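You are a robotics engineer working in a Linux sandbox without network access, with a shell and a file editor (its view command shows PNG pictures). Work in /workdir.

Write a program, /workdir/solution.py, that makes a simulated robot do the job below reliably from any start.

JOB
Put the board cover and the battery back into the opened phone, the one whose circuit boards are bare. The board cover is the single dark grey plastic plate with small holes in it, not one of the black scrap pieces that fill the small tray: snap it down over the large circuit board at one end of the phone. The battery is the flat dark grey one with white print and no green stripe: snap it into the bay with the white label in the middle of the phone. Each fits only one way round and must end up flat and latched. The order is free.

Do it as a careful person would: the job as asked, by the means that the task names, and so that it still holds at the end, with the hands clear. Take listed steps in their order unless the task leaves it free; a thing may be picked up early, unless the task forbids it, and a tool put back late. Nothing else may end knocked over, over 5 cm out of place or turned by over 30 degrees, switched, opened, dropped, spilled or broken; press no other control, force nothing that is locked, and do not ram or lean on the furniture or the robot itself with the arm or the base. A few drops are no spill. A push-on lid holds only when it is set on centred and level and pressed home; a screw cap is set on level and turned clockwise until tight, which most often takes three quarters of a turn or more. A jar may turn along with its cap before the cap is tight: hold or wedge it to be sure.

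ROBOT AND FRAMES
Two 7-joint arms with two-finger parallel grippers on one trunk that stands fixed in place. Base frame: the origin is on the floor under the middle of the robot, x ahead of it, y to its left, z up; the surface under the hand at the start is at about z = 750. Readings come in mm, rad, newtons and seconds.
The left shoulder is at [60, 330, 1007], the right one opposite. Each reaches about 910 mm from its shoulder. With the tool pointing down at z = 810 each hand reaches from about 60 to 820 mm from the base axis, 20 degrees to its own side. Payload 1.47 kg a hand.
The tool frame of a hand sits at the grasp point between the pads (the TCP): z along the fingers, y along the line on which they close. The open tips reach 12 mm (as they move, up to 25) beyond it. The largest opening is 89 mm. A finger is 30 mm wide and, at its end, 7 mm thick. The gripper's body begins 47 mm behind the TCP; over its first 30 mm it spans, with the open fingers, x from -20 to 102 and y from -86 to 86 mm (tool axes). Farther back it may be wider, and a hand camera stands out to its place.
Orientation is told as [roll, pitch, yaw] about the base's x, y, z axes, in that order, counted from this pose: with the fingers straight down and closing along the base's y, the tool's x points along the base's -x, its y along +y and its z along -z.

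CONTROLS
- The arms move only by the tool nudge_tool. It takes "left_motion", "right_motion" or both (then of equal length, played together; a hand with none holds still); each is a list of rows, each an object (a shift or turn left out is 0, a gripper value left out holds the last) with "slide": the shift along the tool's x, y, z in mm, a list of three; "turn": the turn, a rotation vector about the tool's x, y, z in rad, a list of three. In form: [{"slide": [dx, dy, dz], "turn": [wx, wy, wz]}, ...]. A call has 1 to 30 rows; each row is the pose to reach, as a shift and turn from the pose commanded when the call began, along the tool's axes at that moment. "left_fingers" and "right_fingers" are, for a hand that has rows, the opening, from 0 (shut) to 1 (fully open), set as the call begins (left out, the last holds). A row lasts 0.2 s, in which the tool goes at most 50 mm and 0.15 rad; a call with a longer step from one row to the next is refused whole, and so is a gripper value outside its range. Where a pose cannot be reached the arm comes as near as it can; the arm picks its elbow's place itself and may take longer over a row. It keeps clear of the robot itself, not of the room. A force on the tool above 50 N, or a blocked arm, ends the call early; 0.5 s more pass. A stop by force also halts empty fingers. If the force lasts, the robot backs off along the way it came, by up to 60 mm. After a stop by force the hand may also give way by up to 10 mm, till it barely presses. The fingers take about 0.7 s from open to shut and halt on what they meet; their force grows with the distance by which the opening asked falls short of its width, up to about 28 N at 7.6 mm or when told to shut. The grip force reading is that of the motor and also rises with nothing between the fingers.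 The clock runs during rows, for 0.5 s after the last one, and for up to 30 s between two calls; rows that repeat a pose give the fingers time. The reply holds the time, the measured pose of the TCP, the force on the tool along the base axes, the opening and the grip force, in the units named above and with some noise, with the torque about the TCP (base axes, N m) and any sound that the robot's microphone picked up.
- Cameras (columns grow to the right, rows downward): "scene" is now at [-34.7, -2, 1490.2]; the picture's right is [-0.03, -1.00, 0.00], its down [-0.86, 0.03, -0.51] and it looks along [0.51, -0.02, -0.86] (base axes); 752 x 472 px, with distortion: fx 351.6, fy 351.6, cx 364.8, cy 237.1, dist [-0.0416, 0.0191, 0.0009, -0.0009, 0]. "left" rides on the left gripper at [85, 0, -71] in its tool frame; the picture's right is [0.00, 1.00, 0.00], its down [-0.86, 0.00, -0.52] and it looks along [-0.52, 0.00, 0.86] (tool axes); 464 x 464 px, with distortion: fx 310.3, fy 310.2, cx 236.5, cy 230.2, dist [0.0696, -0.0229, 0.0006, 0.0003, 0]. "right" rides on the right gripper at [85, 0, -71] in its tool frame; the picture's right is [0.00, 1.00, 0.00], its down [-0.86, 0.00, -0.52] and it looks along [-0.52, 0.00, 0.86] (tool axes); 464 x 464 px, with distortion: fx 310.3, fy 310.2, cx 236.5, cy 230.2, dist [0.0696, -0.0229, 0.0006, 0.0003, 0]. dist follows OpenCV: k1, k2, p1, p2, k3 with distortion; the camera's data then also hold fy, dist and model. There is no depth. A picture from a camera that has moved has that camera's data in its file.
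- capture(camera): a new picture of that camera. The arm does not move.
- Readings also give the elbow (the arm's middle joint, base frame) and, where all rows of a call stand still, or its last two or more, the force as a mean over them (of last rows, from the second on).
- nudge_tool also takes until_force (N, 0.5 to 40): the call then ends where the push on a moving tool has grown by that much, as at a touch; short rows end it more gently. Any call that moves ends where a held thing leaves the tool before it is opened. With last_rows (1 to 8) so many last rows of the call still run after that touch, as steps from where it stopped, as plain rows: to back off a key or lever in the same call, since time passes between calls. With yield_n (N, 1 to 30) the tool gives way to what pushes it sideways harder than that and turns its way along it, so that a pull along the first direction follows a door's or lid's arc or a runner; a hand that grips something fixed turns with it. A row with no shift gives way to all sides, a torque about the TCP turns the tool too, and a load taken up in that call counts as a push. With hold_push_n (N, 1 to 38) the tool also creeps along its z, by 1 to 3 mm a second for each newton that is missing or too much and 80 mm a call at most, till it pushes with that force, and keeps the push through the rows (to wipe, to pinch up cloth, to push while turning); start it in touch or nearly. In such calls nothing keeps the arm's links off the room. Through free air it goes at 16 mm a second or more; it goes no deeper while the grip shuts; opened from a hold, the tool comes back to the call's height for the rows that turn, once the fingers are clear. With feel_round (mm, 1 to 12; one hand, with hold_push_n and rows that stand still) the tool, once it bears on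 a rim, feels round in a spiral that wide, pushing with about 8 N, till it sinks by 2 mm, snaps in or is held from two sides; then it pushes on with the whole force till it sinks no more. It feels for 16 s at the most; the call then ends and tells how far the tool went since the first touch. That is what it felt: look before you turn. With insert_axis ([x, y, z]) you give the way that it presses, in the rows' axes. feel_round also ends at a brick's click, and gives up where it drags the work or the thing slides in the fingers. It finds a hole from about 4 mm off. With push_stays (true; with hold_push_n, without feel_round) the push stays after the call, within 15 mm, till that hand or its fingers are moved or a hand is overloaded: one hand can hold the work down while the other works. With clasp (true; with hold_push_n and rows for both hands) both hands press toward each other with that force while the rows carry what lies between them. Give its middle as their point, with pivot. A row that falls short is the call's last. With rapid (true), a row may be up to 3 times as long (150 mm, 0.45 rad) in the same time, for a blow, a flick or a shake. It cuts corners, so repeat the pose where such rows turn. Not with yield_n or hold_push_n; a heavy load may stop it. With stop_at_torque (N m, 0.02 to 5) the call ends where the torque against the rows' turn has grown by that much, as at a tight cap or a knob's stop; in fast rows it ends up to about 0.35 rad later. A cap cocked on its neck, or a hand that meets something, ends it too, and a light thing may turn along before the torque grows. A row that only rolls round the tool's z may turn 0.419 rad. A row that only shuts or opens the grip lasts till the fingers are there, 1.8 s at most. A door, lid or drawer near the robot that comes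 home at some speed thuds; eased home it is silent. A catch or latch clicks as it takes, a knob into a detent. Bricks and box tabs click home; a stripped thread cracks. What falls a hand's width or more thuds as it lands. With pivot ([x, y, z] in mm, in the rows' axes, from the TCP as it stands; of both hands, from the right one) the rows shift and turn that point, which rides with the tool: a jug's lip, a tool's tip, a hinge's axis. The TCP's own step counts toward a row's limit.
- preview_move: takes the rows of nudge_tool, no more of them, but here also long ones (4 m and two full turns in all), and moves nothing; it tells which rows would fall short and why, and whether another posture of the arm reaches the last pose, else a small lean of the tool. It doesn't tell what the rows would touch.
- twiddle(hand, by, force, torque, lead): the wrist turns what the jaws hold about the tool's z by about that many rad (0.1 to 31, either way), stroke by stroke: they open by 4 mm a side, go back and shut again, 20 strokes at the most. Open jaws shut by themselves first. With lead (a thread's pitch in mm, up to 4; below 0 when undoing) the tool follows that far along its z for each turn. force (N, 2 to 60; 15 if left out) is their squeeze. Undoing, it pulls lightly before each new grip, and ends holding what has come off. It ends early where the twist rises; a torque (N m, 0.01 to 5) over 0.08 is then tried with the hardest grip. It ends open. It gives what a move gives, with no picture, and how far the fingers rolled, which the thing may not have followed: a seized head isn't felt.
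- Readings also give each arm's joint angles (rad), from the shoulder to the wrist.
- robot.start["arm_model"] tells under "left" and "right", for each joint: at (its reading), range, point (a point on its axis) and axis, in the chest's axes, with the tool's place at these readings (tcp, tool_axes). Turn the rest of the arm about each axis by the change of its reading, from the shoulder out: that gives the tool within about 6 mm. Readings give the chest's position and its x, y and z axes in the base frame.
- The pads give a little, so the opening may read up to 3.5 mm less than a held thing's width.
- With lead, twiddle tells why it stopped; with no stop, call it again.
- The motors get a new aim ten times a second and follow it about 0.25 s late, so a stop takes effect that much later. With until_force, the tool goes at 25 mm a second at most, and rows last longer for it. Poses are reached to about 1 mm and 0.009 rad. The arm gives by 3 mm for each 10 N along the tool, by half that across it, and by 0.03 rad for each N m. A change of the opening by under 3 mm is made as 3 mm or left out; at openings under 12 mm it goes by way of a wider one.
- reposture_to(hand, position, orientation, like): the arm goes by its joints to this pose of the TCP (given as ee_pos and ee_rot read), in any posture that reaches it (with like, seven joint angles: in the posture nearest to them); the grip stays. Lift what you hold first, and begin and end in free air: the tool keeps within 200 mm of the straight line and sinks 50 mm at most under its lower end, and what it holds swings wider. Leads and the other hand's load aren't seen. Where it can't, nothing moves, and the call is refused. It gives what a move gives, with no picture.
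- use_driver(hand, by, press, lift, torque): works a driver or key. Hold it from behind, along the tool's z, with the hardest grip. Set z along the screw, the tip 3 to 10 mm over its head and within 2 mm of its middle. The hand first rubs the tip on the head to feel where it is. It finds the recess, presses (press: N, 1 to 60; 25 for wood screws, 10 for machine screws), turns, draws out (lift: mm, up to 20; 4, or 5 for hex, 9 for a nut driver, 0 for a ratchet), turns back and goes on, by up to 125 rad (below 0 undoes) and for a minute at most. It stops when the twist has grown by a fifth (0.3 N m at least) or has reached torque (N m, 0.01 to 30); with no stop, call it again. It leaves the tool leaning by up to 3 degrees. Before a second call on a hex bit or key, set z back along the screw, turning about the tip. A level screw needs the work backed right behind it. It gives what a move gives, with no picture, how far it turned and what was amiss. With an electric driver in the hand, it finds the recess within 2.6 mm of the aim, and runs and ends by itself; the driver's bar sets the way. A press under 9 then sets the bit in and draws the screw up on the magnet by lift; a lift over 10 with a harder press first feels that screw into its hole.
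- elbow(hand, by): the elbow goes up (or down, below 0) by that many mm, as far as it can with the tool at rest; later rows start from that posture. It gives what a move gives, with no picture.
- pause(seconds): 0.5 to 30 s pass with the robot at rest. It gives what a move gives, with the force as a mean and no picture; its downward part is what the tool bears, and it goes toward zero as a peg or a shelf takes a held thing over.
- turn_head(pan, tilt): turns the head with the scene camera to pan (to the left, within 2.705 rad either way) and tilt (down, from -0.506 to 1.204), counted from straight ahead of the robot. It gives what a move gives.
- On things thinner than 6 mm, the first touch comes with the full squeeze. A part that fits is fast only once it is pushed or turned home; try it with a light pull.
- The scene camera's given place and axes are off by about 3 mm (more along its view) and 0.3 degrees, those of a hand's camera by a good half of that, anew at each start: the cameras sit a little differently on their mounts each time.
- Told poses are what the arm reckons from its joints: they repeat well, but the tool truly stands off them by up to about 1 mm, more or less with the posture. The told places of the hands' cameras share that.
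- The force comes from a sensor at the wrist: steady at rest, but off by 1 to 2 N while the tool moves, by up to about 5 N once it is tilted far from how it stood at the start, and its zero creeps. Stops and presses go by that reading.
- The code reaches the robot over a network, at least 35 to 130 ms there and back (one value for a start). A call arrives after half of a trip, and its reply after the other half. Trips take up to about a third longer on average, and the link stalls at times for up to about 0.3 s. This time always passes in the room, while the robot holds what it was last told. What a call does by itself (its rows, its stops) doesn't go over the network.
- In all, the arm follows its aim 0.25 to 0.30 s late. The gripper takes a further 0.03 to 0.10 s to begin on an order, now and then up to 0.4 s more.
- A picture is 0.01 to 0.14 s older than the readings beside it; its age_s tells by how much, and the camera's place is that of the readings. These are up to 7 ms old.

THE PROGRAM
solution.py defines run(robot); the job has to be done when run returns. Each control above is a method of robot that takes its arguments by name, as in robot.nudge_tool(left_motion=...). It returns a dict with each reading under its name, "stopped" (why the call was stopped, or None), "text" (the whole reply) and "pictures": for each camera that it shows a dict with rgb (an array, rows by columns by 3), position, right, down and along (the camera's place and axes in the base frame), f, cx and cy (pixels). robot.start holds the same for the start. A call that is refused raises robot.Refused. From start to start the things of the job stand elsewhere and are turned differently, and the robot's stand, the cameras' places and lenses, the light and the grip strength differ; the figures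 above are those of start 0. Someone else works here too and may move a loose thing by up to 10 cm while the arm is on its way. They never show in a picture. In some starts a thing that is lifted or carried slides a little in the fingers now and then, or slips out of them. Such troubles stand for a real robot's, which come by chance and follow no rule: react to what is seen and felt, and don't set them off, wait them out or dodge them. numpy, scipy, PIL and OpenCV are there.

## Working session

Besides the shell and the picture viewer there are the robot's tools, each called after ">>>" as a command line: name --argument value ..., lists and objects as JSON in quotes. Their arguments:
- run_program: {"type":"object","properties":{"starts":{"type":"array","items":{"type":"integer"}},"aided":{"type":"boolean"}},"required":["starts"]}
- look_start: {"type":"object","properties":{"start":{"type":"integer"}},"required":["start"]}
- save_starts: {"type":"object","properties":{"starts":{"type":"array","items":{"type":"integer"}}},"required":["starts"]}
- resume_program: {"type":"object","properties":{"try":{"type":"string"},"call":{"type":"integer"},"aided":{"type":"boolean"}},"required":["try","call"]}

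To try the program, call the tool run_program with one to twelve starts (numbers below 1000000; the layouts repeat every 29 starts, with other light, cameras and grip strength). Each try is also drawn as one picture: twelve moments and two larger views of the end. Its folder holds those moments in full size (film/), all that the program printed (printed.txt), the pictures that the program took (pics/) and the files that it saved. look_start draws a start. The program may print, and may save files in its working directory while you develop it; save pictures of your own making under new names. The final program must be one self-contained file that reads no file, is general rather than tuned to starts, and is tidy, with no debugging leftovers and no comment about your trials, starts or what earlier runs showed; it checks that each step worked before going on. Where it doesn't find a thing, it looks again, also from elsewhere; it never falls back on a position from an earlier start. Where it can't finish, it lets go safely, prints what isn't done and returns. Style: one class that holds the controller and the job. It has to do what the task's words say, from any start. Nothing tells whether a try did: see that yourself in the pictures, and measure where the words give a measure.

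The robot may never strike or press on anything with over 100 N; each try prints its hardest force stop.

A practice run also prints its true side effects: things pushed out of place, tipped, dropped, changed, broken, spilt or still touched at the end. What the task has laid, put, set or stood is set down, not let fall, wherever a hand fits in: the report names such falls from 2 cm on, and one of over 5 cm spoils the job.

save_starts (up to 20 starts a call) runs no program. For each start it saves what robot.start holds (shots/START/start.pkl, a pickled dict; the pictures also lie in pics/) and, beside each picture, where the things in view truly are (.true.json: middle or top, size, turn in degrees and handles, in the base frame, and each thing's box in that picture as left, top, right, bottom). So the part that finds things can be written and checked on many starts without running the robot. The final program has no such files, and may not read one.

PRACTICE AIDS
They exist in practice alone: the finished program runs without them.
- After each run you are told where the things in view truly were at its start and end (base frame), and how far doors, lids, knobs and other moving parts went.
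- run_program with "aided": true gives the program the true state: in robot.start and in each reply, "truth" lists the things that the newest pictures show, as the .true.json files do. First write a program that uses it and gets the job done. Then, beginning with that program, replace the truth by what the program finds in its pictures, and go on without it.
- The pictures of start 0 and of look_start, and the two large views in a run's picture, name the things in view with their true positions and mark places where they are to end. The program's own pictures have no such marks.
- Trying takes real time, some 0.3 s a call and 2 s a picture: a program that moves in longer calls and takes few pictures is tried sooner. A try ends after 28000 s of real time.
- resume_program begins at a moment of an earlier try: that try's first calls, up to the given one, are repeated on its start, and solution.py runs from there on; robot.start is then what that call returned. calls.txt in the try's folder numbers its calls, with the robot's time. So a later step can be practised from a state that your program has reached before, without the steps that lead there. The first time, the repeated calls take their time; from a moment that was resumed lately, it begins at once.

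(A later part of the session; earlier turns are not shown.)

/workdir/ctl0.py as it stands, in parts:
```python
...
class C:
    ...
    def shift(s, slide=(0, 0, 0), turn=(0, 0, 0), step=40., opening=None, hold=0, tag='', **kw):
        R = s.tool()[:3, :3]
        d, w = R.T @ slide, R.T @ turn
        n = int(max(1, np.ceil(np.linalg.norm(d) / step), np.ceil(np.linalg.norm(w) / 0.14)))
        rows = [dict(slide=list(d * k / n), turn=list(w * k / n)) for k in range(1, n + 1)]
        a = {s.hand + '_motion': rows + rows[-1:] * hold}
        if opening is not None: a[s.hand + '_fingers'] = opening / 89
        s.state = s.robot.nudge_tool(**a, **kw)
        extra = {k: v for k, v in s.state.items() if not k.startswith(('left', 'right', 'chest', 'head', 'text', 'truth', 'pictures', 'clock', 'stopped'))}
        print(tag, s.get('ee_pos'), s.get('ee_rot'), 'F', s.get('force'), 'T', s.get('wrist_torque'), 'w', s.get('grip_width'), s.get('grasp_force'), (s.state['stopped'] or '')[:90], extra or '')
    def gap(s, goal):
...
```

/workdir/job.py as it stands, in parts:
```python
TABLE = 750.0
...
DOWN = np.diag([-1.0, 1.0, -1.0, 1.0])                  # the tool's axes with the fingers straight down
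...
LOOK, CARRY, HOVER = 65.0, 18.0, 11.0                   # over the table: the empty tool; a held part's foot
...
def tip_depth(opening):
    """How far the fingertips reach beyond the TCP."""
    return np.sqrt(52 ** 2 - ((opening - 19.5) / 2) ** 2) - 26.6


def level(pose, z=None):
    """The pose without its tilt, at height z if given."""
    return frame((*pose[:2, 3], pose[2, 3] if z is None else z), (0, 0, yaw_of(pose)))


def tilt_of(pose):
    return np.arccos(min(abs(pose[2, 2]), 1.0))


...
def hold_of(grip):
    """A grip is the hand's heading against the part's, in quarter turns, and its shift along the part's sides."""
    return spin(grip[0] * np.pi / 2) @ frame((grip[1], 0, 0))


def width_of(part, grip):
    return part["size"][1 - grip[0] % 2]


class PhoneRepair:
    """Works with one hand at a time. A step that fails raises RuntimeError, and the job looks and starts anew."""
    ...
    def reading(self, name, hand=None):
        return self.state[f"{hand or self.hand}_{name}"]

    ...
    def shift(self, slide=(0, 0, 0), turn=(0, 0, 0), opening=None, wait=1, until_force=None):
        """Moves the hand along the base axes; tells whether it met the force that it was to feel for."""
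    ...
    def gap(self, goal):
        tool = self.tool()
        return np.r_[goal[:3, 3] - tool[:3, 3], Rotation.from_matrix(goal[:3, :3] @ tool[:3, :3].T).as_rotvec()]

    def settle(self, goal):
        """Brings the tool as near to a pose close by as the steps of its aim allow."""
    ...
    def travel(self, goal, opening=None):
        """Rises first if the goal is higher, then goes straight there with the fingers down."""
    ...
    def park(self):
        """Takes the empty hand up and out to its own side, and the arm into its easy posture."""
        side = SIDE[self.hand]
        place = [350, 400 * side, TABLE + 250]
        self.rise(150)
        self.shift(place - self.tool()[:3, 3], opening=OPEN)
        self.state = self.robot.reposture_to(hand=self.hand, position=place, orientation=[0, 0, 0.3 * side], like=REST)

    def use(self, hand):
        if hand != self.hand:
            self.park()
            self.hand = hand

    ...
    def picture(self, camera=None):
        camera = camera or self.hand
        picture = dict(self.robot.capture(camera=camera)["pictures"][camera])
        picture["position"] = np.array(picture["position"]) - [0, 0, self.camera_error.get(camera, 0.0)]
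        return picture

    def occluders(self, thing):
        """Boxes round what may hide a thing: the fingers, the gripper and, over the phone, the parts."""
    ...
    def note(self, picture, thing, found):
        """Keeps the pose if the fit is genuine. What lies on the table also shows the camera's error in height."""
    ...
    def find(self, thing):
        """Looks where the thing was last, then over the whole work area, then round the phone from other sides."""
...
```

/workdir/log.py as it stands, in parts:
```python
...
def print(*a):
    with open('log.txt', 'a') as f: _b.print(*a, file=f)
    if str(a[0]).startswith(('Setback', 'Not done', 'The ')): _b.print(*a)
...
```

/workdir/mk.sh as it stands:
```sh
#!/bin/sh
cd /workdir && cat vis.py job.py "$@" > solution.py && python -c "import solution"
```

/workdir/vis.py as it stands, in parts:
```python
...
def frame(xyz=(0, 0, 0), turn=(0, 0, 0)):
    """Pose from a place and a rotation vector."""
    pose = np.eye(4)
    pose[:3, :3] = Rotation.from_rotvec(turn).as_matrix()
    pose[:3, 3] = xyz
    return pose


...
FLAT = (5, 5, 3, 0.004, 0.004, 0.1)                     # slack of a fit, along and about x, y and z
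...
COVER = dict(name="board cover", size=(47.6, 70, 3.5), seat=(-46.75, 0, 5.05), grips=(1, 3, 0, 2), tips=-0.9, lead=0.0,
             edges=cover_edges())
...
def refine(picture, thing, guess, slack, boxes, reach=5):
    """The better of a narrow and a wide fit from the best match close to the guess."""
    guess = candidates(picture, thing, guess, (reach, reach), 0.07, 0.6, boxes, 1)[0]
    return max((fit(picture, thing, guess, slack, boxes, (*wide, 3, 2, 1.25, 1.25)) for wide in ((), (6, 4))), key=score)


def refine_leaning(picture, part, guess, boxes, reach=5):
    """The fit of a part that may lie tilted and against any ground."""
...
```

```bash
cd /workdir && cat job.py
```

```text
TABLE = 750.0
WORK_AREA = frame((590, 0, TABLE)), (190, 280)          # middle and half sides of the area that is searched
SIDE = dict(left=1, right=-1)
REST = [0.75, -0.9, -0.73, 2.46, -0.55, 1.46, -2.5]     # joints of a parked arm: elbow out, wrist unwound
DOWN = np.diag([-1.0, 1.0, -1.0, 1.0])                  # the tool's axes with the fingers straight down
AIM_STEP = np.array([1.03] * 3 + [0.0087] * 3)          # the arm's aim changes in such steps
OPEN, PLAY = 89.0, 5.0                                  # widest opening; gap between an open finger and a part
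LOOK, CARRY, HOVER = 65.0, 18.0, 11.0                   # over the table: the empty tool; a held part's foot
LATCH = 1.4                                             # a part that is not yet latched rests this much higher


def tip_depth(opening):
    """How far the fingertips reach beyond the TCP."""
    return np.sqrt(52 ** 2 - ((opening - 19.5) / 2) ** 2) - 26.6


def level(pose, z=None):
    """The pose without its tilt, at height z if given."""
    return frame((*pose[:2, 3], pose[2, 3] if z is None else z), (0, 0, yaw_of(pose)))


def tilt_of(pose):
    return np.arccos(min(abs(pose[2, 2]), 1.0))


def box_of(thing, pose):
    x, y, z = thing["size"]
    return pose, np.array([-x / 2 - 1.5, -y / 2 - 1.5, 0.3]), np.array([x / 2 + 1.5, y / 2 + 1.5, z])


def heading(pose, hand):
    """The pose's yaw, counted so that it lies within the wrist's range."""
    return SIDE[hand] * ((SIDE[hand] * yaw_of(pose) + 0.4) % (2 * np.pi) - 0.4)


def stretch(pose, hand):
    """How far a place is from the hand's shoulder."""
    return norm(pose[:2, 3] - (60, 330 * SIDE[hand]))


def hold_of(grip):
    """A grip is the hand's heading against the part's, in quarter turns, and its shift along the part's sides."""
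    return spin(grip[0] * np.pi / 2) @ frame((grip[1], 0, 0))


def width_of(part, grip):
    return part["size"][1 - grip[0] % 2]


class PhoneRepair:
    """Works with one hand at a time. A step that fails raises RuntimeError, and the job looks and starts anew."""

    def __init__(self, robot):
        self.robot, self.state, self.hand = robot, robot.start, "right"
        self.camera_error = dict.fromkeys(SIDE, 0.0)    # how much too high each hand's camera sees things
        self.floor = dict.fromkeys(SIDE, 0.0)           # how much too high each hand feels the table
        self.phone = PHONE
        self.places = {}                                # by name: where each thing was seen last
        self.free_places = []                           # where things lay at first, to put a part aside there
        self.failed_grips = []
        self.part = self.held = self.width = None       # what is in the hand, its pose there and its width
        self.snapped = False

    # Moving

    def reading(self, name, hand=None):
        return self.state[f"{hand or self.hand}_{name}"]

    def tool(self, hand=None):
        turn = Rotation.from_euler("xyz", self.reading("ee_rot", hand)).as_rotvec()
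        return frame(self.reading("ee_pos", hand), turn) @ DOWN

    def shift(self, slide=(0, 0, 0), turn=(0, 0, 0), opening=None, wait=1, until_force=None):
        """Moves the hand along the base axes; tells whether it met the force that it was to feel for."""
        stride, twist = (max(1, norm(slide) / 20), 0.02) if until_force else (20, 0.1) if self.part else (40, 0.14)
        count = int(np.ceil(max(norm(slide) / stride, norm(turn) / twist, 1)))
        for steps in np.array_split(np.arange(count), np.ceil(count / 24)):
            back = self.tool()[:3, :3].T / count
            rows = [dict(slide=list(back @ slide * k), turn=list(back @ turn * k)) for k in range(1, len(steps) + 1)]
            order = {f"{self.hand}_motion": rows + rows[-1:] * wait}
            if opening is not None:
                order[f"{self.hand}_fingers"] = opening / OPEN
            if until_force:
                order["until_force"] = until_force
            self.state = self.robot.nudge_tool(**order)
            stopped = self.state["stopped"] or ""
            self.snapped |= "snap" in str(self.state.get("heard"))
            if self.part and ("left the tool" in stopped or self.reading("grip_width") < self.width - 6):
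                raise RuntimeError(f"the {self.forget_part()} slipped out of the fingers")
            if stopped and not until_force:
                raise RuntimeError(stopped)
            if stopped:
                return True
        return False

    def gap(self, goal):
        tool = self.tool()
        return np.r_[goal[:3, 3] - tool[:3, 3], Rotation.from_matrix(goal[:3, :3] @ tool[:3, :3].T).as_rotvec()]

    def settle(self, goal):
        """Brings the tool as near to a pose close by as the steps of its aim allow."""
        for _ in range(4):
            steps = np.round(self.gap(goal) / AIM_STEP * np.where(abs(self.gap(goal)) < AIM_STEP, 0.8, 1))
            if not steps.any():
                break
            self.shift(*np.split(steps * AIM_STEP, 2))
        if (abs(self.gap(goal)) > 2.5 * AIM_STEP).any():
            raise RuntimeError("the hand fell short of its pose")

    def turns_to(self, goals, hand):
        """The turns by which a hand reaches the goals one after another; None if it cannot."""
        tool, rows, turns = self.tool(hand), [], []
        wound = SIDE[hand] * (self.reading("joint angles", hand)[6] + 2.65)
        start = yaw_of(tool) + 2 * np.pi * round((wound - yaw_of(tool)) / (2 * np.pi))
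        place = tool[:3, 3]
        for goal in goals:
            turn = heading(goal, hand) - start - sum(turns)
            if np.cos(turn) > 0.96:
                turn = np.arcsin(np.sin(turn))
            rows += [dict(slide=list(tool[:3, :3].T @ (place + (goal[:3, 3] - place) * k - tool[:3, 3])),
                          turn=[0, 0, -(sum(turns) + turn * k)]) for k in (1 / 3, 2 / 3, 1)]
            place, turns = goal[:3, 3], turns + [turn]
        if norm(turns, 1) < 4 * np.pi and "every row is in reach" in self.robot.preview_move(**{f"{hand}_motion": rows})["text"]:
            return turns
        return None

    def travel(self, goal, opening=None):
        """Rises first if the goal is higher, then goes straight there with the fingers down."""
        if goal[2, 3] > self.tool()[2, 3] + 3:
            self.shift((0, 0, min(goal[2, 3] - self.tool()[2, 3], 100)))
        if tilt_of(self.tool()) > 0.02:
            self.shift(turn=self.gap(level(self.tool()) @ DOWN)[3:])
        turns = self.turns_to([goal], self.hand)
        if turns is None:
            raise RuntimeError(f"the {self.hand} hand cannot reach {np.round(goal[:3, 3])}")
        self.shift(goal[:3, 3] - self.tool()[:3, 3], (0, 0, turns[0]), opening, wait=2)

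    def rise(self, height=LOOK):
        if self.tool()[2, 3] < TABLE + height - 3:
            self.shift((0, 0, TABLE + height - self.tool()[2, 3]))

    def park(self):
        """Takes the empty hand up and out to its own side, and the arm into its easy posture."""
        side = SIDE[self.hand]
        place = [350, 400 * side, TABLE + 250]
        self.rise(150)
        self.shift(place - self.tool()[:3, 3], opening=OPEN)
        self.state = self.robot.reposture_to(hand=self.hand, position=place, orientation=[0, 0, 0.3 * side], like=REST)

    def use(self, hand):
        if hand != self.hand:
            self.park()
            self.hand = hand

    def hands_for(self, pose):
        """Both hands; the one at work comes first unless the other is much nearer."""
        return sorted(SIDE, key=lambda hand: stretch(pose, hand) - 130 * (hand == self.hand))

    # Looking

    def picture(self, camera=None):
        camera = camera or self.hand
        picture = dict(self.robot.capture(camera=camera)["pictures"][camera])
        picture["position"] = np.array(picture["position"]) - [0, 0, self.camera_error.get(camera, 0.0)]
        return picture

    def occluders(self, thing):
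        """Boxes round what may hide a thing: the fingers, the gripper and, over the phone, the parts."""
        half, tips = self.reading("grip_width") / 2, tip_depth(self.reading("grip_width"))
        shapes = [((-16, half - 0.5, -30), (16, half + 8, tips + 0.7)), ((-17, half, -30), (17, half + 14, tips - 7)),
                  ((-20, half - 3, -60), (20, 90, tips - 36))]
        boxes = [(self.tool() @ spin(side), np.array(low), np.array(high)) for low, high in shapes for side in (0, np.pi)]
        return boxes + [box_of(part, self.places[part["name"]]) for part in (COVER, BATTERY)
                        if thing is self.phone and part["name"] in self.places]

    def ground(self, points):
        """The height of the phone over the table under each of the points."""
        x, y, _ = apply(inv(self.places["phone"]), points).T
        return np.max([top * ((x0 < x) & (x < x1) & (y0 < y) & (y < y1)) for x0, x1, y0, y1, top in self.phone["blocks"]], 0)

    def lies_flat(self, thing, pose):
        """Whether the thing lies flat on the table in that pose."""
        return thing is self.phone or tilt_of(pose) < 0.03 and np.mean(self.ground(apply(pose, thing["edges"][:, :3])) > 0) < 0.1

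    def note(self, picture, thing, found):
        """Keeps the pose if the fit is genuine. What lies on the table also shows the camera's error in height."""
        if not is_genuine(picture, thing, found):
            return False
        self.places[thing["name"]] = found["pose"]
        if self.lies_flat(thing, found["pose"]):
            self.camera_error[self.hand] += found["pose"][2, 3] - TABLE
            self.places[thing["name"]] = level(found["pose"], TABLE)
        return True

    def spot(self, picture, thing, middle, reach):
        """Fits of the thing, lying flat, to the likeliest places round the middle; the best first."""
        boxes = self.occluders(thing)
        guesses = candidates(picture, thing, level(middle, TABLE), reach, np.pi, 2.0, boxes, 3)
        return sorted((refine(picture, thing, guess, FLAT, boxes) for guess in guesses), key=score, reverse=True)

    def look_at(self, pose, sideways=0.0):
        """A picture from close above a place, by whichever hand gets there."""
        self.rise()
        for hand in self.hands_for(pose):
            for yaw in (yaw_of(self.tool(hand)), 0.3 * SIDE[hand]):
                goal = frame((*pose[:2, 3], TABLE + LOOK), (0, 0, yaw + sideways * SIDE[hand])) @ DOWN
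                if self.turns_to([goal], hand):
                    self.use(hand)
                    self.travel(goal, OPEN)
                    return self.picture()
        return None

    def confirm(self, thing, guess, sideways=0.0):
        """Looks closely round the guess and notes where the thing is, if it is there."""
        picture = self.look_at(guess, sideways)
        if picture is None:
            return False
        found = self.spot(picture, thing, guess, (70, 70))[0]
        if thing is not self.phone and not (score(found) > 1.55 and self.lies_flat(thing, found["pose"])):
            boxes = self.occluders(thing)
            guess = candidates(picture, marks_of(thing), level(guess, TABLE + 5), (70, 70), np.pi, 1.2, boxes, 1)[0]
            found = max(found, refine_leaning(picture, thing, guess, boxes), key=lambda item: item["marks"])
        return self.note(picture, thing, found)

    def overviews(self):
        """Pictures of the work area from one place after another."""
        for x, y in ((520, 0), (480, 150), (480, -150), (620, 50)):
            goal = frame((x, y, TABLE + 270)) @ DOWN
            self.rise()
            hand = next((hand for hand in self.hands_for(goal) if self.turns_to([goal], hand)), None)
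            if hand:
                self.use(hand)
                self.travel(goal, OPEN)
                yield self.picture()
        self.park()
        self.state = self.robot.turn_head(pan=0.0, tilt=0.9)
        yield self.picture("scene")

    def find(self, thing):
        """Looks where the thing was last, then over the whole work area, then round the phone from other sides."""
        last = self.places.pop(thing["name"], None)
        if last is not None and self.confirm(thing, last):
            return
        for picture in self.overviews():
            fits = [found for found in self.spot(picture, thing, *WORK_AREA)[:2] if score(found) > 0.95]
            if any(self.confirm(thing, found["pose"]) for found in fits):
                return
        for guess, sideways in product((last, self.places.get("phone")), (1.0, 2.0)):
            if guess is not None and self.confirm(thing, guess, sideways):
                return
        raise RuntimeError(f"the {thing['name']} is nowhere to be seen")

    def offset_of(self, part):
        """The part's pose, counted from its seat."""
        return inv(self.places["phone"] @ frame(part["seat"])) @ self.places[part["name"]]

    def sight(self, part, guess):
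        """Finds the part near the guess and the phone under it in one picture; tells which of them are there."""
        picture = self.picture()
        found = refine_leaning(picture, part, guess, self.occluders(part), 8)
        part_seen = is_genuine(picture, part, found)
        self.places[part["name"]] = found["pose"] if part_seen else guess
        found = refine(picture, self.phone, self.places["phone"], FLAT, self.occluders(self.phone))
        if not is_genuine(picture, self.phone, found):
            found = self.spot(picture, self.phone, self.places["phone"], (120, 120))[0]
        phone_seen = is_genuine(picture, self.phone, found)
        if phone_seen:
            self.places["phone"] = found["pose"]
        return part_seen, phone_seen

    # Taking and putting down

    def tips_for(self, part, grip):
        """How high over the part's foot the fingertips have to stay to clear the phone as they close."""
        width = width_of(part, grip)
        tips = [(x, side * (opening / 2 + out), tip_depth(width) - tip_depth(opening)) for x, side, opening, out
                in product(np.linspace(-17, 17, 9), (1, -1), (width, width + 2 * PLAY), (0, 5, 9.5))]
        tips = apply(self.places[part["name"]] @ hold_of(grip), np.array(tips))
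        ground = self.ground(tips)
        return max((TABLE + np.where(ground > 0, ground + 0.3, -0.9) - tips[:, 2]).max(), part["tips"])

    def plan(self, part):
        """The hand and grip that take the part deepest and bring it to its seat with the least ado."""
        lying, seat = self.places[part["name"]], self.places["phone"] @ frame(part["seat"])
        options = []
        for grip in product(range(4), (0, -10, 10)):
            tips, hold = self.tips_for(part, grip), hold_of(grip) @ DOWN
            goals = [level(lying, TABLE + 22) @ hold]
            if grip[0] in part["grips"]:
                goals += [frame(goals[0][:3, 3]) @ spin(yaw_of(seat)) @ spin(yaw_of(hold)) @ DOWN, level(seat, TABLE + 26) @ hold]
            for rank, hand in enumerate(self.hands_for(seat)):
                turned = [SIDE[hand] * heading(goal, hand) for goal in goals]
                cost = (2 * (tips - part["tips"]) + abs(grip[1]) / 10 + 2 * (grip[0] not in part["grips"][:2]) + rank
                        + np.ptp(turned) / 2 + 3 * max(-min(turned), max(turned) - 5.2, 0)
                        + max(stretch(seat, hand) - 700, 0) / 5 + 2 * self.failed_grips.count(grip[0] % 2))
                if tips < part["size"][2] - 1.2:
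                    options.append((cost, hand, grip, goals))
        for _, hand, grip, goals in sorted(options, key=lambda option: option[0]):
            if self.turns_to(goals, hand):
                return hand, grip
        raise RuntimeError(f"no hand can take the {part['name']} to its seat")

    def pick(self, part, grip):
        """Takes the part by its edges, with the fingertips as low as its foot allows."""
        name, width, hold = part["name"], width_of(part, grip), hold_of(grip) @ DOWN
        opening = width + 2 * PLAY

        def tips_at(height):
            return self.places[name] @ frame((0, 0, height + tip_depth(opening))) @ hold

        self.travel(level(self.places[name], TABLE + LOOK) @ hold, opening)
        self.failed_grips.append(grip[0] % 2)
        if self.shift(self.gap(tips_at(13))[:3], until_force=6):
            raise RuntimeError(f"something is in the way over the {name}")
        self.settle(tips_at(13))
        picture, boxes = self.picture(), self.occluders(part)
        flat = self.lies_flat(part, self.places[name])
        if not self.note(picture, part, refine(picture, part, self.places[name], FLAT, boxes) if flat
                         else refine_leaning(picture, part, self.places[name], boxes)):
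            self.failed_grips.pop()
            raise RuntimeError(f"the {name} is no longer under the hand")
        tips = self.tips_for(part, grip) + tip_depth(width) - tip_depth(opening)
        self.settle(tips_at(tips + 4))
        if flat:
            self.shift((0, 0, -tips - 8), until_force=2.5)
            floor = -self.gap(tips_at(0))[2]
            if abs(floor) > 2.5:
                raise RuntimeError(f"the fingers do not meet the table beside the {name}")
            self.floor[self.hand] = floor
        self.settle(tips_at(tips + self.floor[self.hand]))
        self.snapped = False
        self.shift(opening=width - 9, wait=4)
        if not -2.5 < self.reading("grip_width") - width < 1:
            self.shift(opening=opening, wait=3)
            raise RuntimeError(f"the fingers did not get hold of the {name}")
        self.part, self.width, self.held = part, width, inv(self.tool()) @ self.places[name]
        self.shift((0, 0, TABLE + CARRY - self.places[name][2, 3]))
        self.failed_grips.clear()

    def tool_for(self, pose):
        """The level tool's pose that brings the held part to a pose."""
        return pose @ inv(DOWN @ level(DOWN @ self.held))

    def carry(self, pose):
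        """Takes the held part to a pose, low over the table; it is turned first, so that it arrives square."""
        now = self.tool() @ self.held
        if np.cos(yaw_of(pose) - yaw_of(now)) < 0.98:
            self.travel(self.tool_for(frame((*now[:2, 3], TABLE + CARRY), (0, 0, yaw_of(pose)))))
        self.travel(self.tool_for(level(pose, TABLE + CARRY)))

    def forget_part(self):
        """Notes where the held part leaves the hand; tells its name."""
        name, self.part = self.part["name"], None
        self.places[name] = self.tool() @ self.held
        return name

    def release(self):
        self.forget_part()
        self.shift(opening=self.width + 2 * PLAY, wait=3)

    def set_down(self):
        self.shift((0, 0, TABLE - 6 - (self.tool() @ self.held)[2, 3]), until_force=3)
        self.release()

    def put_aside(self):
        """Lays the held part on the table, on the free place that is farthest from the other things."""
        others = [pose for name, pose in self.places.items() if name != self.part["name"]]
        place = max(self.free_places, key=lambda place: min(norm((place - pose)[:2, 3]) for pose in others))
        now = self.tool() @ self.held
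        for yaw in sorted((yaw_of(place), yaw_of(place) + np.pi), key=lambda yaw: -np.cos(yaw - yaw_of(now))):
            pose = frame((*place[:2, 3], TABLE + CARRY), (0, 0, yaw))
            if self.turns_to([self.tool_for(pose)], self.hand):
                self.carry(pose)
                break
        self.set_down()

    # Setting in

    def line_up(self, part):
        """Brings the held part over its seat, correcting by eye for slips and for a phone that has moved."""
        height = CARRY
        for attempt in range(8):
            aim = level(self.places["phone"], TABLE) @ frame((part["seat"][0] + part["lead"], 0, height))
            if height == CARRY:
                self.carry(aim)
            self.settle(self.tool_for(aim))
            part_seen, phone_seen = self.sight(part, self.tool() @ self.held)
            self.held = inv(self.tool()) @ self.places[part["name"]]
            if not phone_seen:
                self.set_down()
                raise RuntimeError("the phone is no longer under the hand")
            if not part_seen or tilt_of(self.places[part["name"]]) > 0.045:
                raise RuntimeError(f"the {part['name']} has shifted in the fingers")
            offset = self.offset_of(part)
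            miss, askew = norm(offset[:2, 3] - (part["lead"], 0)), abs(yaw_of(offset))
            if height == HOVER and miss < 0.6 + 0.1 * attempt and askew < 0.012:
                return
            height = HOVER if miss < 12 and askew < 0.2 else CARRY
        raise RuntimeError(f"the {part['name']} could not be lined up")

    def in_guide(self, part):
        """Whether the part lies square in its seat, latched or on its latches."""
        offset = self.offset_of(part)
        return (abs(offset[:3, 3]) < (1.5, 1.2, LATCH + 1)).all() and abs(yaw_of(offset)) < 0.03

    def set_in(self, part):
        """Lowers the held part till it rests in its guide, and lets go."""
        for _ in range(3):
            self.line_up(part)
            self.shift((0, 0, part["seat"][2] - HOVER - 4), until_force=5)
            if all(self.sight(part, self.tool() @ self.held)) and self.in_guide(part):
                self.release()
                return
            self.shift((0, 0, CARRY - part["seat"][2] - LATCH))
        raise RuntimeError(f"the {part['name']} did not go into its guide")

    def inspect(self, part):
        """Whether the part is seen to lie in its guide."""
        self.shift((0, 0, TABLE + LOOK - 15 - self.tool()[2, 3]), opening=None if self.reading("grip_width") > 40 else OPEN, wait=4)
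        return all(self.sight(part, self.places[part["name"]])) and self.in_guide(part)

    def press(self, part, force):
        """Presses on the middle of the part with the shut fingertips."""
        top = self.places[part["name"]] @ frame((0, 0, part["size"][2] + tip_depth(0) + 4))
        self.shift(opening=0, wait=4)
        self.settle(frame(top[:3, 3], (0, 0, yaw_of(self.tool()))) @ DOWN)
        self.shift((0, 0, -10 - 0.35 * force), until_force=force)
        self.shift((0, 0, 12))

    def latch(self, part):
        """Presses harder each time until the part has snapped in and is seen to lie flat in its seat."""
        for force in (16, 22, 28):
            if not self.inspect(part):
                raise RuntimeError(f"the {part['name']} is not in its guide")
            if self.snapped and self.offset_of(part)[2, 3] < LATCH / 2:
                return
            self.press(part, force)
        if not (self.inspect(part) and (self.snapped or self.offset_of(part)[2, 3] < LATCH / 3)):
            raise RuntimeError(f"the {part['name']} does not latch")

    # The job

    def install(self, part):
        """Tells whether the part is latched in the phone."""
        for _ in range(14):
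            try:
                if self.part:
                    self.put_aside()
                for thing in (self.phone, part):
                    first = thing["name"] not in self.places
                    self.find(thing)
                    if first and self.lies_flat(thing, self.places[thing["name"]]):
                        self.free_places.append(self.places[thing["name"]])
                if not self.in_guide(part):
                    hand, grip = self.plan(part)
                    if hand != self.hand:
                        self.use(hand)
                        self.find(self.phone)
                    self.pick(part, grip)
                    if grip[0] not in part["grips"]:
                        continue
                    self.set_in(part)
                self.latch(part)
                return True
            except (RuntimeError, self.robot.Refused) as trouble:
                print(f"Setback: {trouble}")
        return False

    def run(self):
        self.use("left")
        for part in (COVER, BATTERY):
            if not self.install(part):
                print(f"Not done: the {part['name']} is not latched in the phone.")
                if self.part:
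                    self.set_down()
                continue
            print(f"The {part['name']} is latched in the phone.")
            if part is COVER:
                self.phone = with_cover(PHONE, COVER)
                del self.places[COVER["name"]]
        self.park()


def run(robot):
    PhoneRepair(robot).run()
```

```bash
cd /workdir && cat log.py drop.py dev.py show.py; ls runs | tail -30
```

```text
# ---- development logging ----
import builtins as _b
def print(*a):
    with open('log.txt', 'a') as f: _b.print(*a, file=f)
    if str(a[0]).startswith(('Setback', 'Not done', 'The ')): _b.print(*a)
np.set_printoptions(suppress=True, legacy='1.25')
def _show(p):
    return f"{np.round(p[:3,3],2).tolist()} {np.round(Rotation.from_matrix(p[:3,:3]).as_euler('xyz',degrees=True),2).tolist()}"
_genuine = is_genuine
def is_genuine(picture, thing, r):
    ok = _genuine(picture, thing, r)
    print(f"      fit {thing['name'][-7:]} {_show(r['pose'])} seen {r['seen']} o {r['outline']:.2f} m {r['marks']:.2f} {bool(ok)}")
    return ok
def _wrap(name, after=None):
    f = getattr(PhoneRepair, name)
    def g(self, *a, **k):
        if after is None:
            print(f"[{self.state['clock']:.0f}] {name}", *[x['name'] if isinstance(x, dict) and 'name' in x else x for x in a if isinstance(x, (dict, int, float, str, tuple)) and not (isinstance(x, dict) and 'rgb' in x)])
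        r = f(self, *a, **k)
        if after: after(self, r, *a, **k)
        return r
    setattr(PhoneRepair, name, g)
for _n in ('find', 'confirm', 'pick', 'set_in', 'line_up', 'release', 'put_aside', 'latch', 'press', 'park', 'inspect'): _wrap(_n)
_wrap('shift', lambda s, r, *a, **k: print('    mv', s.hand[0], s.reading('ee_pos'), s.reading('ee_rot'), 'Fz', s.reading('force')[2], 'w', s.reading('grip_width'), (s.state['stopped'] or '')[:70] if not r else f"touch {k.get('until_force')}", s.state.get('heard') or ''))
_wrap('plan', lambda s, r, part: print('  plan', r, 'tips', [[round(s.tips_for(part, (g, d)), 1) for d in (0, -10, 10)] for g in (0, 1)], 'offset', _show(s.offset_of(part)), 'cam', round(s.camera_error[r[0]], 2), 'floor', round(s.floor[r[0]], 2), 'j7', s.reading('joint angles')[6]))
_wrap('sight', lambda s, r, part, g: print('  sight', part['name'][-7:], [bool(x) for x in r], 'offset', _show(s.offset_of(part)), 'held', _show(DOWN @ inv(s.tool()) @ s.places[part['name']]) if s.part else ''))
_wrap('picture', lambda s, r, *a: print('    picture', *a, np.round(r['position'], 1).tolist()))


# ---- practice only: drop the parts over the phone ----
_line_up = PhoneRepair.line_up
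def _dropping(self, part):
    if not hasattr(self, 'rng'):
        self.rng, self.drops = np.random.default_rng(int(abs(self.robot.start['left_ee_pos'][0] * 10)) + 1), {}
    if self.drops.get(part['name'], 0) < 3:
        self.drops[part['name']] = self.drops.get(part['name'], 0) + 1
        for _ in range(20):
            r, a = 75 * self.rng.random() ** 1.3, self.rng.uniform(0, 2 * np.pi)
            aim = level(self.places['phone'], TABLE) @ frame((part['seat'][0] + r * np.cos(a), r * np.sin(a), CARRY), (0, 0, self.rng.normal(0, 0.05)))
            if stretch(aim, self.hand) < 700 and aim[0, 3] > 490 and self.turns_to([self.tool_for(aim)], self.hand): break
        self.carry(aim)
        print('  DROP', part['name'], np.round([r * np.cos(a), r * np.sin(a)]))
        self.release()
        raise RuntimeError('test drop')
    return _line_up(self, part)
PhoneRepair.line_up = _dropping
_run = PhoneRepair.park
def run(robot):
    s = PhoneRepair(robot)
    s.run()
    try:
        s.find(s.phone)
        for yaw in (0, 1.57, 3.14, 4.71):
            g = level(s.places['phone'] @ frame((5, 0, 0)), TABLE + 50) @ spin(yaw) @ DOWN
            if s.turns_to([g], s.hand):
                s.travel(g, OPEN); print('  around', yaw); s.sight(BATTERY, s.places['phone'] @ frame(BATTERY['seat']))
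        s.park()
    except RuntimeError as e:
        print(e)
import cv2, numpy as np, pickle, glob, os, json
def load(p):
    r=pickle.load(open(p,'rb'))
    return list(r['pictures'].values())[0]
def project(pic,P):
    P=np.asarray(P,float)
    d=P-np.array(pic['position'])
    x=d@np.array(pic['right']); y=d@np.array(pic['down']); z=d@np.array(pic['along'])
    x=x/z;y=y/z
    k1,k2,p1,p2,k3=pic['dist']
    r2=x*x+y*y; g=1+k1*r2+k2*r2*r2+k3*r2**3
    u=x*g+2*p1*x*y+p2*(r2+2*x*x); v=y*g+p1*(r2+2*y*y)+2*p2*x*y
    return np.stack([pic['f']*u+pic['cx'],pic['fy']*v+pic['cy']],-1)
def ortho(pic,c,yaw,z,sx,sy,res,interp=cv2.INTER_CUBIC):
    xs=np.arange(-sx/2,sx/2+1e-6,res); ys=-np.arange(-sy/2,sy/2+1e-6,res)
    X,Y=np.meshgrid(xs,ys); co,si=np.cos(yaw),np.sin(yaw)
    P=np.stack([c[0]+co*X-si*Y,c[1]+si*X+co*Y,np.full_like(X,z)],-1)
    uv=project(pic,P).astype(np.float32)
    return cv2.remap(pic['rgb'],uv[...,0],uv[...,1],interp)
def save(n,im): cv2.imwrite(n,im[...,::-1] if im.ndim==3 else im)
def gam(im,g=0.6): return (255*(im/255.)**g).astype(np.uint8)
def grid(ims,n):
    ims=list(ims)
    while len(ims)%n: ims.append(ims[0]*0)
    return np.vstack([np.hstack(ims[i:i+n]) for i in range(0,len(ims),n)])
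def loadp(run,n):
    f=[p for p in glob.glob(f'runs/{run}/pics/{n:03d}_*.png')][0]
    pic=json.load(open(f[:-4]+'.json')); pic['rgb']=cv2.imread(f)[...,::-1].copy()
    for k in ('position','right','down','along'): pic[k]=np.array(pic[k],float)
    return pic
def logged(run):
    """pictures of a run with the fits logged after each"""
    import re
    nums=sorted(int(os.path.basename(p)[:3]) for p in glob.glob(f'runs/{run}/pics/*.png') if not os.path.basename(p).startswith('000'))
    out=[];step=''
    for l in open(f'runs/{run}/log.txt'):
        if l.startswith('['): step=l.strip()
        if l.startswith('    mv'): mv=l
        if l.startswith('    picture'):
            pic=loadp(run,nums[len(out)]); pic['position']=np.array(eval(l[l.index('['):])); pic['n']=nums[len(out)]; pic['fits']=[]; pic['step']=step; pic['mv']=mv; out.append(pic)
        m=re.match(r'\s+fit (.*?) (\[.*?\]) (\[.*?\]) seen (\d+) o (\S+) m (\S+)',l)
        if m:
            from scipy.spatial.transform import Rotation as R
            T=np.eye(4);T[:3,3]=eval(m[2]);T[:3,:3]=R.from_euler('xyz',eval(m[3]),degrees=True).as_matrix()
            out[-1]['fits'].append((m[1],T,float(m[5]),float(m[6])))
    return out
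from dev import load, save, gam, grid, ortho
import pickle, cv2, numpy as np
def overlay(pic, results, k=2, g=0.6):
    im=cv2.resize(gam(pic['rgb'],g),None,fx=k,fy=k,interpolation=cv2.INTER_CUBIC)
    for r in results:
        px,seen,good,res=r['dbg']
        for p,s,gd in zip(px,seen,good):
            if np.all(np.abs(p)<2000):
                cv2.circle(im,(int((p[0]+.5)*k),int((p[1]+.5)*k)),1,(0,255,0) if gd else (255,0,0) if s else (0,0,255),-1)
    return im
def rectify(project, apply, pic, pose, x0, x1, y0, y1, z, res):
    xs=np.arange(x0,x1,res)+res/2; ys=np.arange(y1,y0,-res)-res/2
    X,Y=np.meshgrid(xs,ys)
    uv=project(pic,apply(pose,np.stack([X,Y,np.full_like(X,z)],-1))).astype(np.float32)
    return cv2.remap(pic['rgb'],uv[...,0],uv[...,1],cv2.INTER_CUBIC)
def ruled(im,x0,x1,y0,y1,res,step=5):
    im=np.ascontiguousarray(im)
    for x in np.arange(np.ceil(x0/step)*step,x1,step):
        for y in np.arange(np.ceil(y0/step)*step,y1,step):
            u,v=int((x-x0)/res),int((y1-y)/res)
            cv2.drawMarker(im,(u,v),(255,0,0),cv2.MARKER_CROSS,5,1)
        cv2.putText(im,f'{x:.0f}',(int((x-x0)/res)-8,12),0,0.4,(255,0,0))
    for y in np.arange(np.ceil(y0/step)*step,y1,step):
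        cv2.putText(im,f'{y:.0f}',(0,int((y1-y)/res)+4),0,0.4,(255,0,0))
    return im
003_start0
004_start7
005_start0
006_start0
007_start0
008_start0
009_start0
010_start0
011_start0
012_start0
013_start0
014_start0
015_start0
016_start1
016_start11
016_start12
016_start4
016_start6
016_start8
017_start6
018_start4
019_start2
019_start3
019_start5
019_start9
```

```bash
cd /workdir && for s in 2 3 5 9; do echo == $s; grep -A8 "around" runs/019_start$s/log.txt | grep -E "around|sight"; done; echo; grep -E "plan|Setback|DROP|^The|Not done" runs/019_start5/log.txt | cut -c1-260
```

```text
== 2
  around 0
  sight battery [True, True] offset [0.64, 0.02, -0.14] [-0.01, -0.05, 0.02] held 
  around 1.57
  sight battery [True, True] offset [0.04, 0.47, 0.08] [-0.21, -0.29, -0.17] held 
  around 3.14
  sight battery [True, True] offset [-0.6, 0.02, -0.19] [-0.27, 0.21, 0.03] held 
  around 4.71
  sight battery [True, True] offset [0.11, -0.45, 0.07] [-0.01, 0.15, -0.05] held 
== 3
  around 0
  sight battery [True, True] offset [0.49, 0.01, -0.08] [0.07, -0.23, 0.07] held 
  around 1.57
  sight battery [True, True] offset [0.13, 0.57, -0.09] [-0.16, -0.31, 0.09] held 
  around 3.14
  sight battery [True, True] offset [-0.34, 0.03, -0.06] [0.41, -0.15, 0.08] held 
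  around 4.71
  sight battery [True, True] offset [0.05, -0.53, -0.02] [0.04, -0.39, 0.11] held 
== 5
  around 0
  sight battery [True, True] offset [-0.42, -0.86, 3.64] [-4.04, 0.35, 0.09] held 
  around 1.57
  sight battery [True, True] offset [-1.01, -0.46, 3.85] [-4.04, 0.33, 0.14] held 
  around 3.14
  sight battery [True, True] offset [-1.58, -0.87, 3.69] [-4.11, 0.59, 0.19] held 
  around 4.71
  sight battery [True, True] offset [-1.01, -1.39, 3.84] [-3.94, 0.45, 0.15] held 
== 9
  around 0
  sight battery [True, True] offset [1.45, -0.43, 4.32] [3.53, 0.17, 0.05] held 
  around 1.57
  sight battery [True, True] offset [1.01, -0.01, 4.47] [3.32, 0.19, -0.02] held 
  around 3.14
  sight battery [True, True] offset [0.48, -0.46, 4.25] [3.5, 0.24, 0.08] held 
  around 4.71
  sight battery [True, True] offset [1.02, -0.91, 4.4] [3.39, 0.09, 0.1] held 

  plan ('left', (1, 0)) tips [[-0.9, -0.9, -0.9], [-0.9, -0.9, -0.9]] offset [109.96, 124.33, -5.05] [0.0, 0.0, -0.06] cam 3.87 floor 0.0 j7 -2.934
  DROP board cover [-0. -4.]
Setback: test drop
  plan ('left', (1, 0)) tips [[0.7, 0.7, 0.7], [0.7, 0.7, 0.7]] offset [-0.33, -5.29, 0.8] [-0.04, 0.09, -2.84] cam 3.25 floor 0.32 j7 0.175
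Setback: the fingers did not get hold of the board cover
  plan ('left', (1, 0)) tips [[1.5, 1.5, 1.5], [0.4, 0.4, 0.4]] offset [3.14, -5.48, -0.04] [0.03, 0.06, -3.1] cam 3.82 floor 0.32 j7 0.162
  DROP board cover [ 61. -30.]
Setback: test drop
  plan ('left', (1, 0)) tips [[2.5, 2.2, 2.8], [2.2, 2.0, 2.5]] offset [60.84, -30.43, -0.53] [-1.53, 1.63, 0.49] cam 3.61 floor 0.32 j7 0.086
Setback: the fingers did not get hold of the board cover
  plan ('left', (1, -10)) tips [[2.8, 2.5, 3.0], [2.5, 2.3, 2.8]] offset [69.14, -29.61, -0.84] [-1.45, 1.63, 0.13] cam 3.87 floor 0.32 j7 0.127
Setback: the fingers did not get hold of the board cover
  plan ('left', (2, 0)) tips [[2.2, 2.0, 2.5], [2.1, 1.9, 2.3]] offset [69.93, -29.2, -0.61] [-1.12, 1.54, -0.27] cam 3.5 floor 0.32 j7 0.105
Setback: the fingers did not get hold of the board cover
  plan ('left', (0, 0)) tips [[2.1, 1.8, 2.4], [2.2, 2.0, 2.3]] offset [70.19, -29.79, -0.6] [-0.85, 1.71, -0.21] cam 3.71 floor 0.32 j7 1.63
Setback: the fingers did not get hold of the board cover
Setback: no hand can take the board cover to its seat
Setback: no hand can take the board cover to its seat
  plan ('left', (1, -10)) tips [[2.4, 2.1, 2.7], [2.4, 2.2, 2.6]] offset [69.91, -28.92, -0.66] [-1.19, 1.8, -0.47] cam 3.81 floor 0.32 j7 -1.389
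Setback: the fingers did not get hold of the board cover
  plan ('left', (1, 0)) tips [[2.1, 1.8, 2.4], [2.0, 1.8, 2.2]] offset [68.92, -28.69, -0.39] [-1.22, 1.65, -0.58] cam 3.53 floor 0.32 j7 0.108
Setback: the fingers did not get hold of the board cover
  plan ('left', (0, 0)) tips [[2.3, 2.0, 2.6], [2.0, 1.8, 2.3]] offset [73.66, -29.21, -0.3] [-1.52, 1.69, 0.06] cam 3.61 floor 0.32 j7 0.12
Setback: the fingers did not get hold of the board cover
  plan ('left', (1, 0)) tips [[2.3, 1.9, 2.6], [2.3, 2.1, 2.5]] offset [73.9, -29.03, -0.54] [-1.14, 1.86, -0.12] cam 3.8 floor 0.32 j7 -1.37
Setback: the fingers did not get hold of the board cover
  plan ('left', (0, 0)) tips [[2.2, 1.9, 2.5], [2.1, 1.9, 2.3]] offset [73.65, -28.98, -0.49] [-1.21, 1.69, 0.47] cam 3.53 floor 0.32 j7 0.126
Setback: the fingers did not get hold of the board cover
Not done: the board cover is not latched in the phone.
  plan ('left', (0, 0)) tips [[1.0, 1.0, 1.0], [1.0, 1.0, 1.0]] offset [-148.07, 123.37, -3.2] [0.0, 0.0, -0.03] cam 3.98 floor 0.32 j7 -2.529
  DROP battery [3. 2.]
Setback: test drop
  plan ('left', (0, 0)) tips [[1.0, 1.0, 1.0], [1.0, 1.0, 1.5]] offset [3.46, 3.51, 3.71] [-3.86, -0.07, 1.47] cam 3.83 floor 1.01 j7 -1.328
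  DROP battery [  1. -12.]
Setback: test drop
  plan ('left', (2, 0)) tips [[1.4, 1.4, 1.4], [1.0, 1.0, 1.4]] offset [1.56, -10.36, 4.08] [-4.63, 0.03, 3.06] cam 3.74 floor 1.01 j7 -1.318
  DROP battery [ 20. -11.]
Setback: test drop
  plan ('left', (0, 0)) tips [[1.0, 1.0, 1.0], [1.0, 1.0, 1.0]] offset [20.51, -10.0, 4.26] [-1.22, 1.91, 0.73] cam 3.81 floor 1.01 j7 1.607
Setback: the battery did not go into its guide
  plan ('left', (0, 0)) tips [[1.0, 1.0, 1.0], [1.0, 1.0, 1.0]] offset [-147.82, 122.93, -3.2] [0.0, 0.0, 0.04] cam 3.59 floor 1.01 j7 -1.061
Setback: the battery did not go into its guide
  plan ('left', (2, 0)) tips [[1.0, 1.0, 1.0], [1.0, 1.0, 1.0]] offset [-148.69, 122.54, -3.2] [0.0, 0.0, -0.05] cam 3.66 floor 1.01 j7 -1.023
Setback: the battery did not go into its guide
  plan ('left', (0, 0)) tips [[1.0, 1.0, 1.0], [1.0, 1.0, 1.0]] offset [-145.55, 124.06, -3.2] [0.0, 0.0, -0.19] cam 3.64 floor 0.91 j7 1.915
Setback: the battery did not go into its guide
  plan ('left', (2, 0)) tips [[1.0, 1.0, 1.0], [1.0, 1.0, 1.0]] offset [-148.59, 122.33, -3.2] [0.0, 0.0, 0.33] cam 3.68 floor 1.01 j7 -0.969
Setback: the battery did not go into its guide
  plan ('left', (0, 0)) tips [[1.0, 1.0, 1.0], [1.0, 1.0, 1.0]] offset [-147.17, 124.47, -3.2] [0.0, 0.0, -0.06] cam 3.58 floor 0.91 j7 1.957
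Setback: the battery did not go into its guide
  plan ('left', (0, 0)) tips [[1.0, 1.0, 1.0], [1.0, 1.0, 1.0]] offset [-148.78, 124.06, -3.2] [0.0, 0.0, 0.11] cam 3.95 floor 1.11 j7 -0.918
Setback: the battery did not go into its guide
  plan ('left', (2, 0)) tips [[1.0, 1.0, 1.0], [1.0, 1.0, 1.0]] offset [-148.9, 123.74, -3.2] [0.0, 0.0, 0.13] cam 3.9 floor 1.21 j7 -0.88
Setback: the battery did not go into its guide
  plan ('left', (0, 0)) tips [[1.0, 1.0, 1.0], [1.0, 1.0, 1.0]] offset [-147.03, 124.19, -3.2] [0.0, 0.0, 0.47] cam 3.83 floor 1.31 j7 2.044
Setback: the battery did not go into its guide
  plan ('left', (2, 0)) tips [[1.0, 1.0, 1.0], [1.0, 1.0, 1.0]] offset [-149.39, 123.47, -3.2] [0.0, 0.0, 0.36] cam 3.7 floor 1.21 j7 -0.81
Setback: the battery did not go into its guide
  plan ('left', (0, 0)) tips [[1.0, 1.0, 1.0], [1.0, 1.0, 1.0]] offset [-146.72, 124.33, -3.2] [0.0, 0.0, 0.44] cam 3.83 floor 0.91 j7 2.094
Setback: the battery did not go into its guide
Not done: the battery is not latched in the phone.
```

```bash
cd /workdir && ls runs/019_start5 runs/019_start5/film; cat runs/019_start5/printed.txt | tail -20; ls shots/0; cat shots/0/pics/*scene*.true.json | head -80
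```

```text
runs/019_start5:
calls.txt
film
film.png
log.txt
pics
printed.txt
solution.py

runs/019_start5/film:
00_0s.png
01_40s.png
02_94s.png
03_137s.png
04_193s.png
05_268s.png
06_416s.png
07_573s.png
08_706s.png
09_830s.png
10_1026s.png
11_1178s.png
Setback: the fingers did not get hold of the board cover
Setback: the fingers did not get hold of the board cover
Setback: the fingers did not get hold of the board cover
Setback: the fingers did not get hold of the board cover
Not done: the board cover is not latched in the phone.
Setback: test drop
Setback: test drop
Setback: test drop
Setback: the battery did not go into its guide
Setback: the battery did not go into its guide
Setback: the battery did not go into its guide
Setback: the battery did not go into its guide
Setback: the battery did not go into its guide
Setback: the battery did not go into its guide
Setback: the battery did not go into its guide
Setback: the battery did not go into its guide
Setback: the battery did not go into its guide
Setback: the battery did not go into its guide
Setback: the battery did not go into its guide
Not done: the battery is not latched in the phone.
pics
start.pkl
{"time_s": 0.0, "things": [{"name": "opened phone", "centre": [595.0, 83.0, 753.0], "size": [142.0, 72.0, 6.0], "yaw": 116.0, "tilt": 0, "foot_top_z": [750.0, 756.0], "box": [298, 159, 355, 196]}, {"name": "old phone battery", "centre": [490.0, -100.0, 753.0], "size": [73.0, 64.0, 5.0], "yaw": 90.0, "tilt": 0, "foot_top_z": [750.0, 755.0], "box": [382, 196, 412, 218]}, {"name": "black board cover", "centre": [490.0, 100.0, 752.0], "size": [48.0, 70.0, 4.0], "yaw": 90.0, "tilt": 0, "foot_top_z": [750.0, 754.0], "box": [309, 197, 328, 221]}, {"name": "metal spudger", "centre": [631.0, -180.0, 754.0], "size": [146.0,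 11.0, 6.0], "yaw": -158.0, "tilt": 1, "foot_top_z": [749.0, 758.0], "box": [409, 147, 435, 184]}, {"name": "blue double brush", "centre": [638.0, -153.0, 759.0], "size": [152.0, 27.0, 8.0], "yaw": -63.0, "tilt": 6, "foot_top_z": [748.0, 770.0], "box": [388, 148, 436, 175]}, {"name": "curved tweezers", "centre": [621.0, -230.0, 758.0], "size": [128.0, 6.0, 15.0], "yaw": 138.0, "tilt": 11, "foot_top_z": [748.0, 768.0], "box": [430, 153, 452, 178]}, {"name": "curved tweezers leg", "centre": [630.0, -229.0, 756.0], "moves": "turns", "axis": [-0.1, -0.16, 0.98], "pivot": [661.0, -261.0, 754.0], "now": -0.0, "shut_open": [0.0, 6.0], "box": [425, 153, 452, 176]}, {"name": "speaker module", "centre": [750.0, 330.0, 752.0], "size": [19.0, 69.0, 3.0], "yaw": -90.0, "tilt": 0, "foot_top_z": [750.0, 753.0], "box": [239, 130, 249, 148]}, {"name": "precision screwdriver", "centre": [694.0, -93.0, 757.0], "size": [128.0, 14.0, 14.0], "yaw": -144.0, "tilt": 1, "foot_top_z": [749.0, 765.0], "box": [373, 133, 404, 161]}, {"name": "charger switch", "centre": [625.0, -399.0, 770.0], "handles": [[625.0, -399.0, 772.0]], "moves": "slides", "axis": [0.01, -1.0, 0.0], "now": 0.0, "shut_open": [0.0, 14.0], "box": [499, 158, 505, 163]}, {"name": "white back cover", "centre": [718.0, 96.0, 754.0], "size": [146.0, 76.0, 8.0], "yaw": 136.0, "tilt": 180, "foot_top_z": [750.0, 758.0], "box": [296, 125, 348, 164]}, {"name": "flat wooden brush", "centre": [761.0, -166.0, 754.0], "size": [140.0, 25.0, 6.0], "yaw": -7.0, "tilt": 1, "foot_top_z": [749.0, 758.0], "box": [408, 118, 415, 149]}, {"name": "bottle cap", "centre": [839.0, -75.0, 901.0], "size": [24.0, 24.0, 18.0], "yaw": -90.0, "tilt": 0, "foot_top_z": [892.0, 910.0], "box": [377, 66, 387, 77]}, {"name": "black desk bin", "centre": [783.0, 502.0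, 810.0], "size": [134.0, 125.0, 120.0], "yaw": -90.0, "tilt": 0, "foot_top_z": [749.0, 870.0], "box": [179, 125, 212, 149]}, {"name": "screwdriver swivel", "centre": [750.0, -52.0, 758.0], "moves": "turns", "axis": [-0.81, -0.59, -0.02], "pivot": [753.0, -51.0, 758.0], "now": 0.0, "shut_open": [0.0, 360.0]}]}
```

```bash
cd /workdir && cat > exp2.py <<'E'


def run(robot):
    s = PhoneRepair(robot)
    s.use("left")
    s.find(s.phone); s.find(COVER)
    part = COVER
    for grip in ((1, 0), (0, 0)):
        name, width, hold = part["name"], width_of(part, grip), hold_of(grip) @ DOWN
        opening = width + 7
        def tips_at(height, o):
            return s.places[name] @ frame((0, 0, height + tip_depth(o))) @ hold
        s.travel(level(s.places[name], TABLE + LOOK) @ hold, opening)
        s.shift(s.gap(tips_at(13, opening))[:3])
        floor = None
        for h, squeeze in product((1.0, 2.0, 2.6), (1.5, 3.5, 9)):
            s.settle(tips_at(13, opening))
            p = s.picture()
            s.note(p, part, refine(p, part, s.places[name], FLAT, s.occluders(part), 8))
            s.settle(tips_at(3, opening))
            if floor is None:
                s.shift((0, 0, -8), until_force=2.5)
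                floor = -s.gap(tips_at(0, s.reading('grip_width')))[2]
                print('Setback floor', round(floor, 2), s.reading('force'), s.reading('grip_width'))
            s.settle(tips_at(h + floor, width))
            real = -s.gap(tips_at(floor, width))[2]
            s.shift(opening=width - squeeze, wait=5)
            a = (s.reading('grip_width'), s.reading('grasp_force'), s.reading('force')[2], round(-s.gap(tips_at(floor, width))[2], 2))
            s.shift((0, 0, 6), wait=2)
            p = s.picture()
            f = refine_leaning(p, part, s.places[name] @ frame((0, 0, 3)), s.occluders(part))
            print('Setback', grip, 'h', round(real, 2), 'squeeze', squeeze, a, 'then', s.reading('grip_width'), 'lifted', round(f['pose'][2, 3] - TABLE, 1), 'tilt', round(np.degrees(tilt_of(f['pose'])), 1))
            s.shift((0, 0, -6))
            s.shift(opening=opening, wait=3)
    s.park()
E
./mk.sh log.py exp2.py
```

```text
(no output)
```

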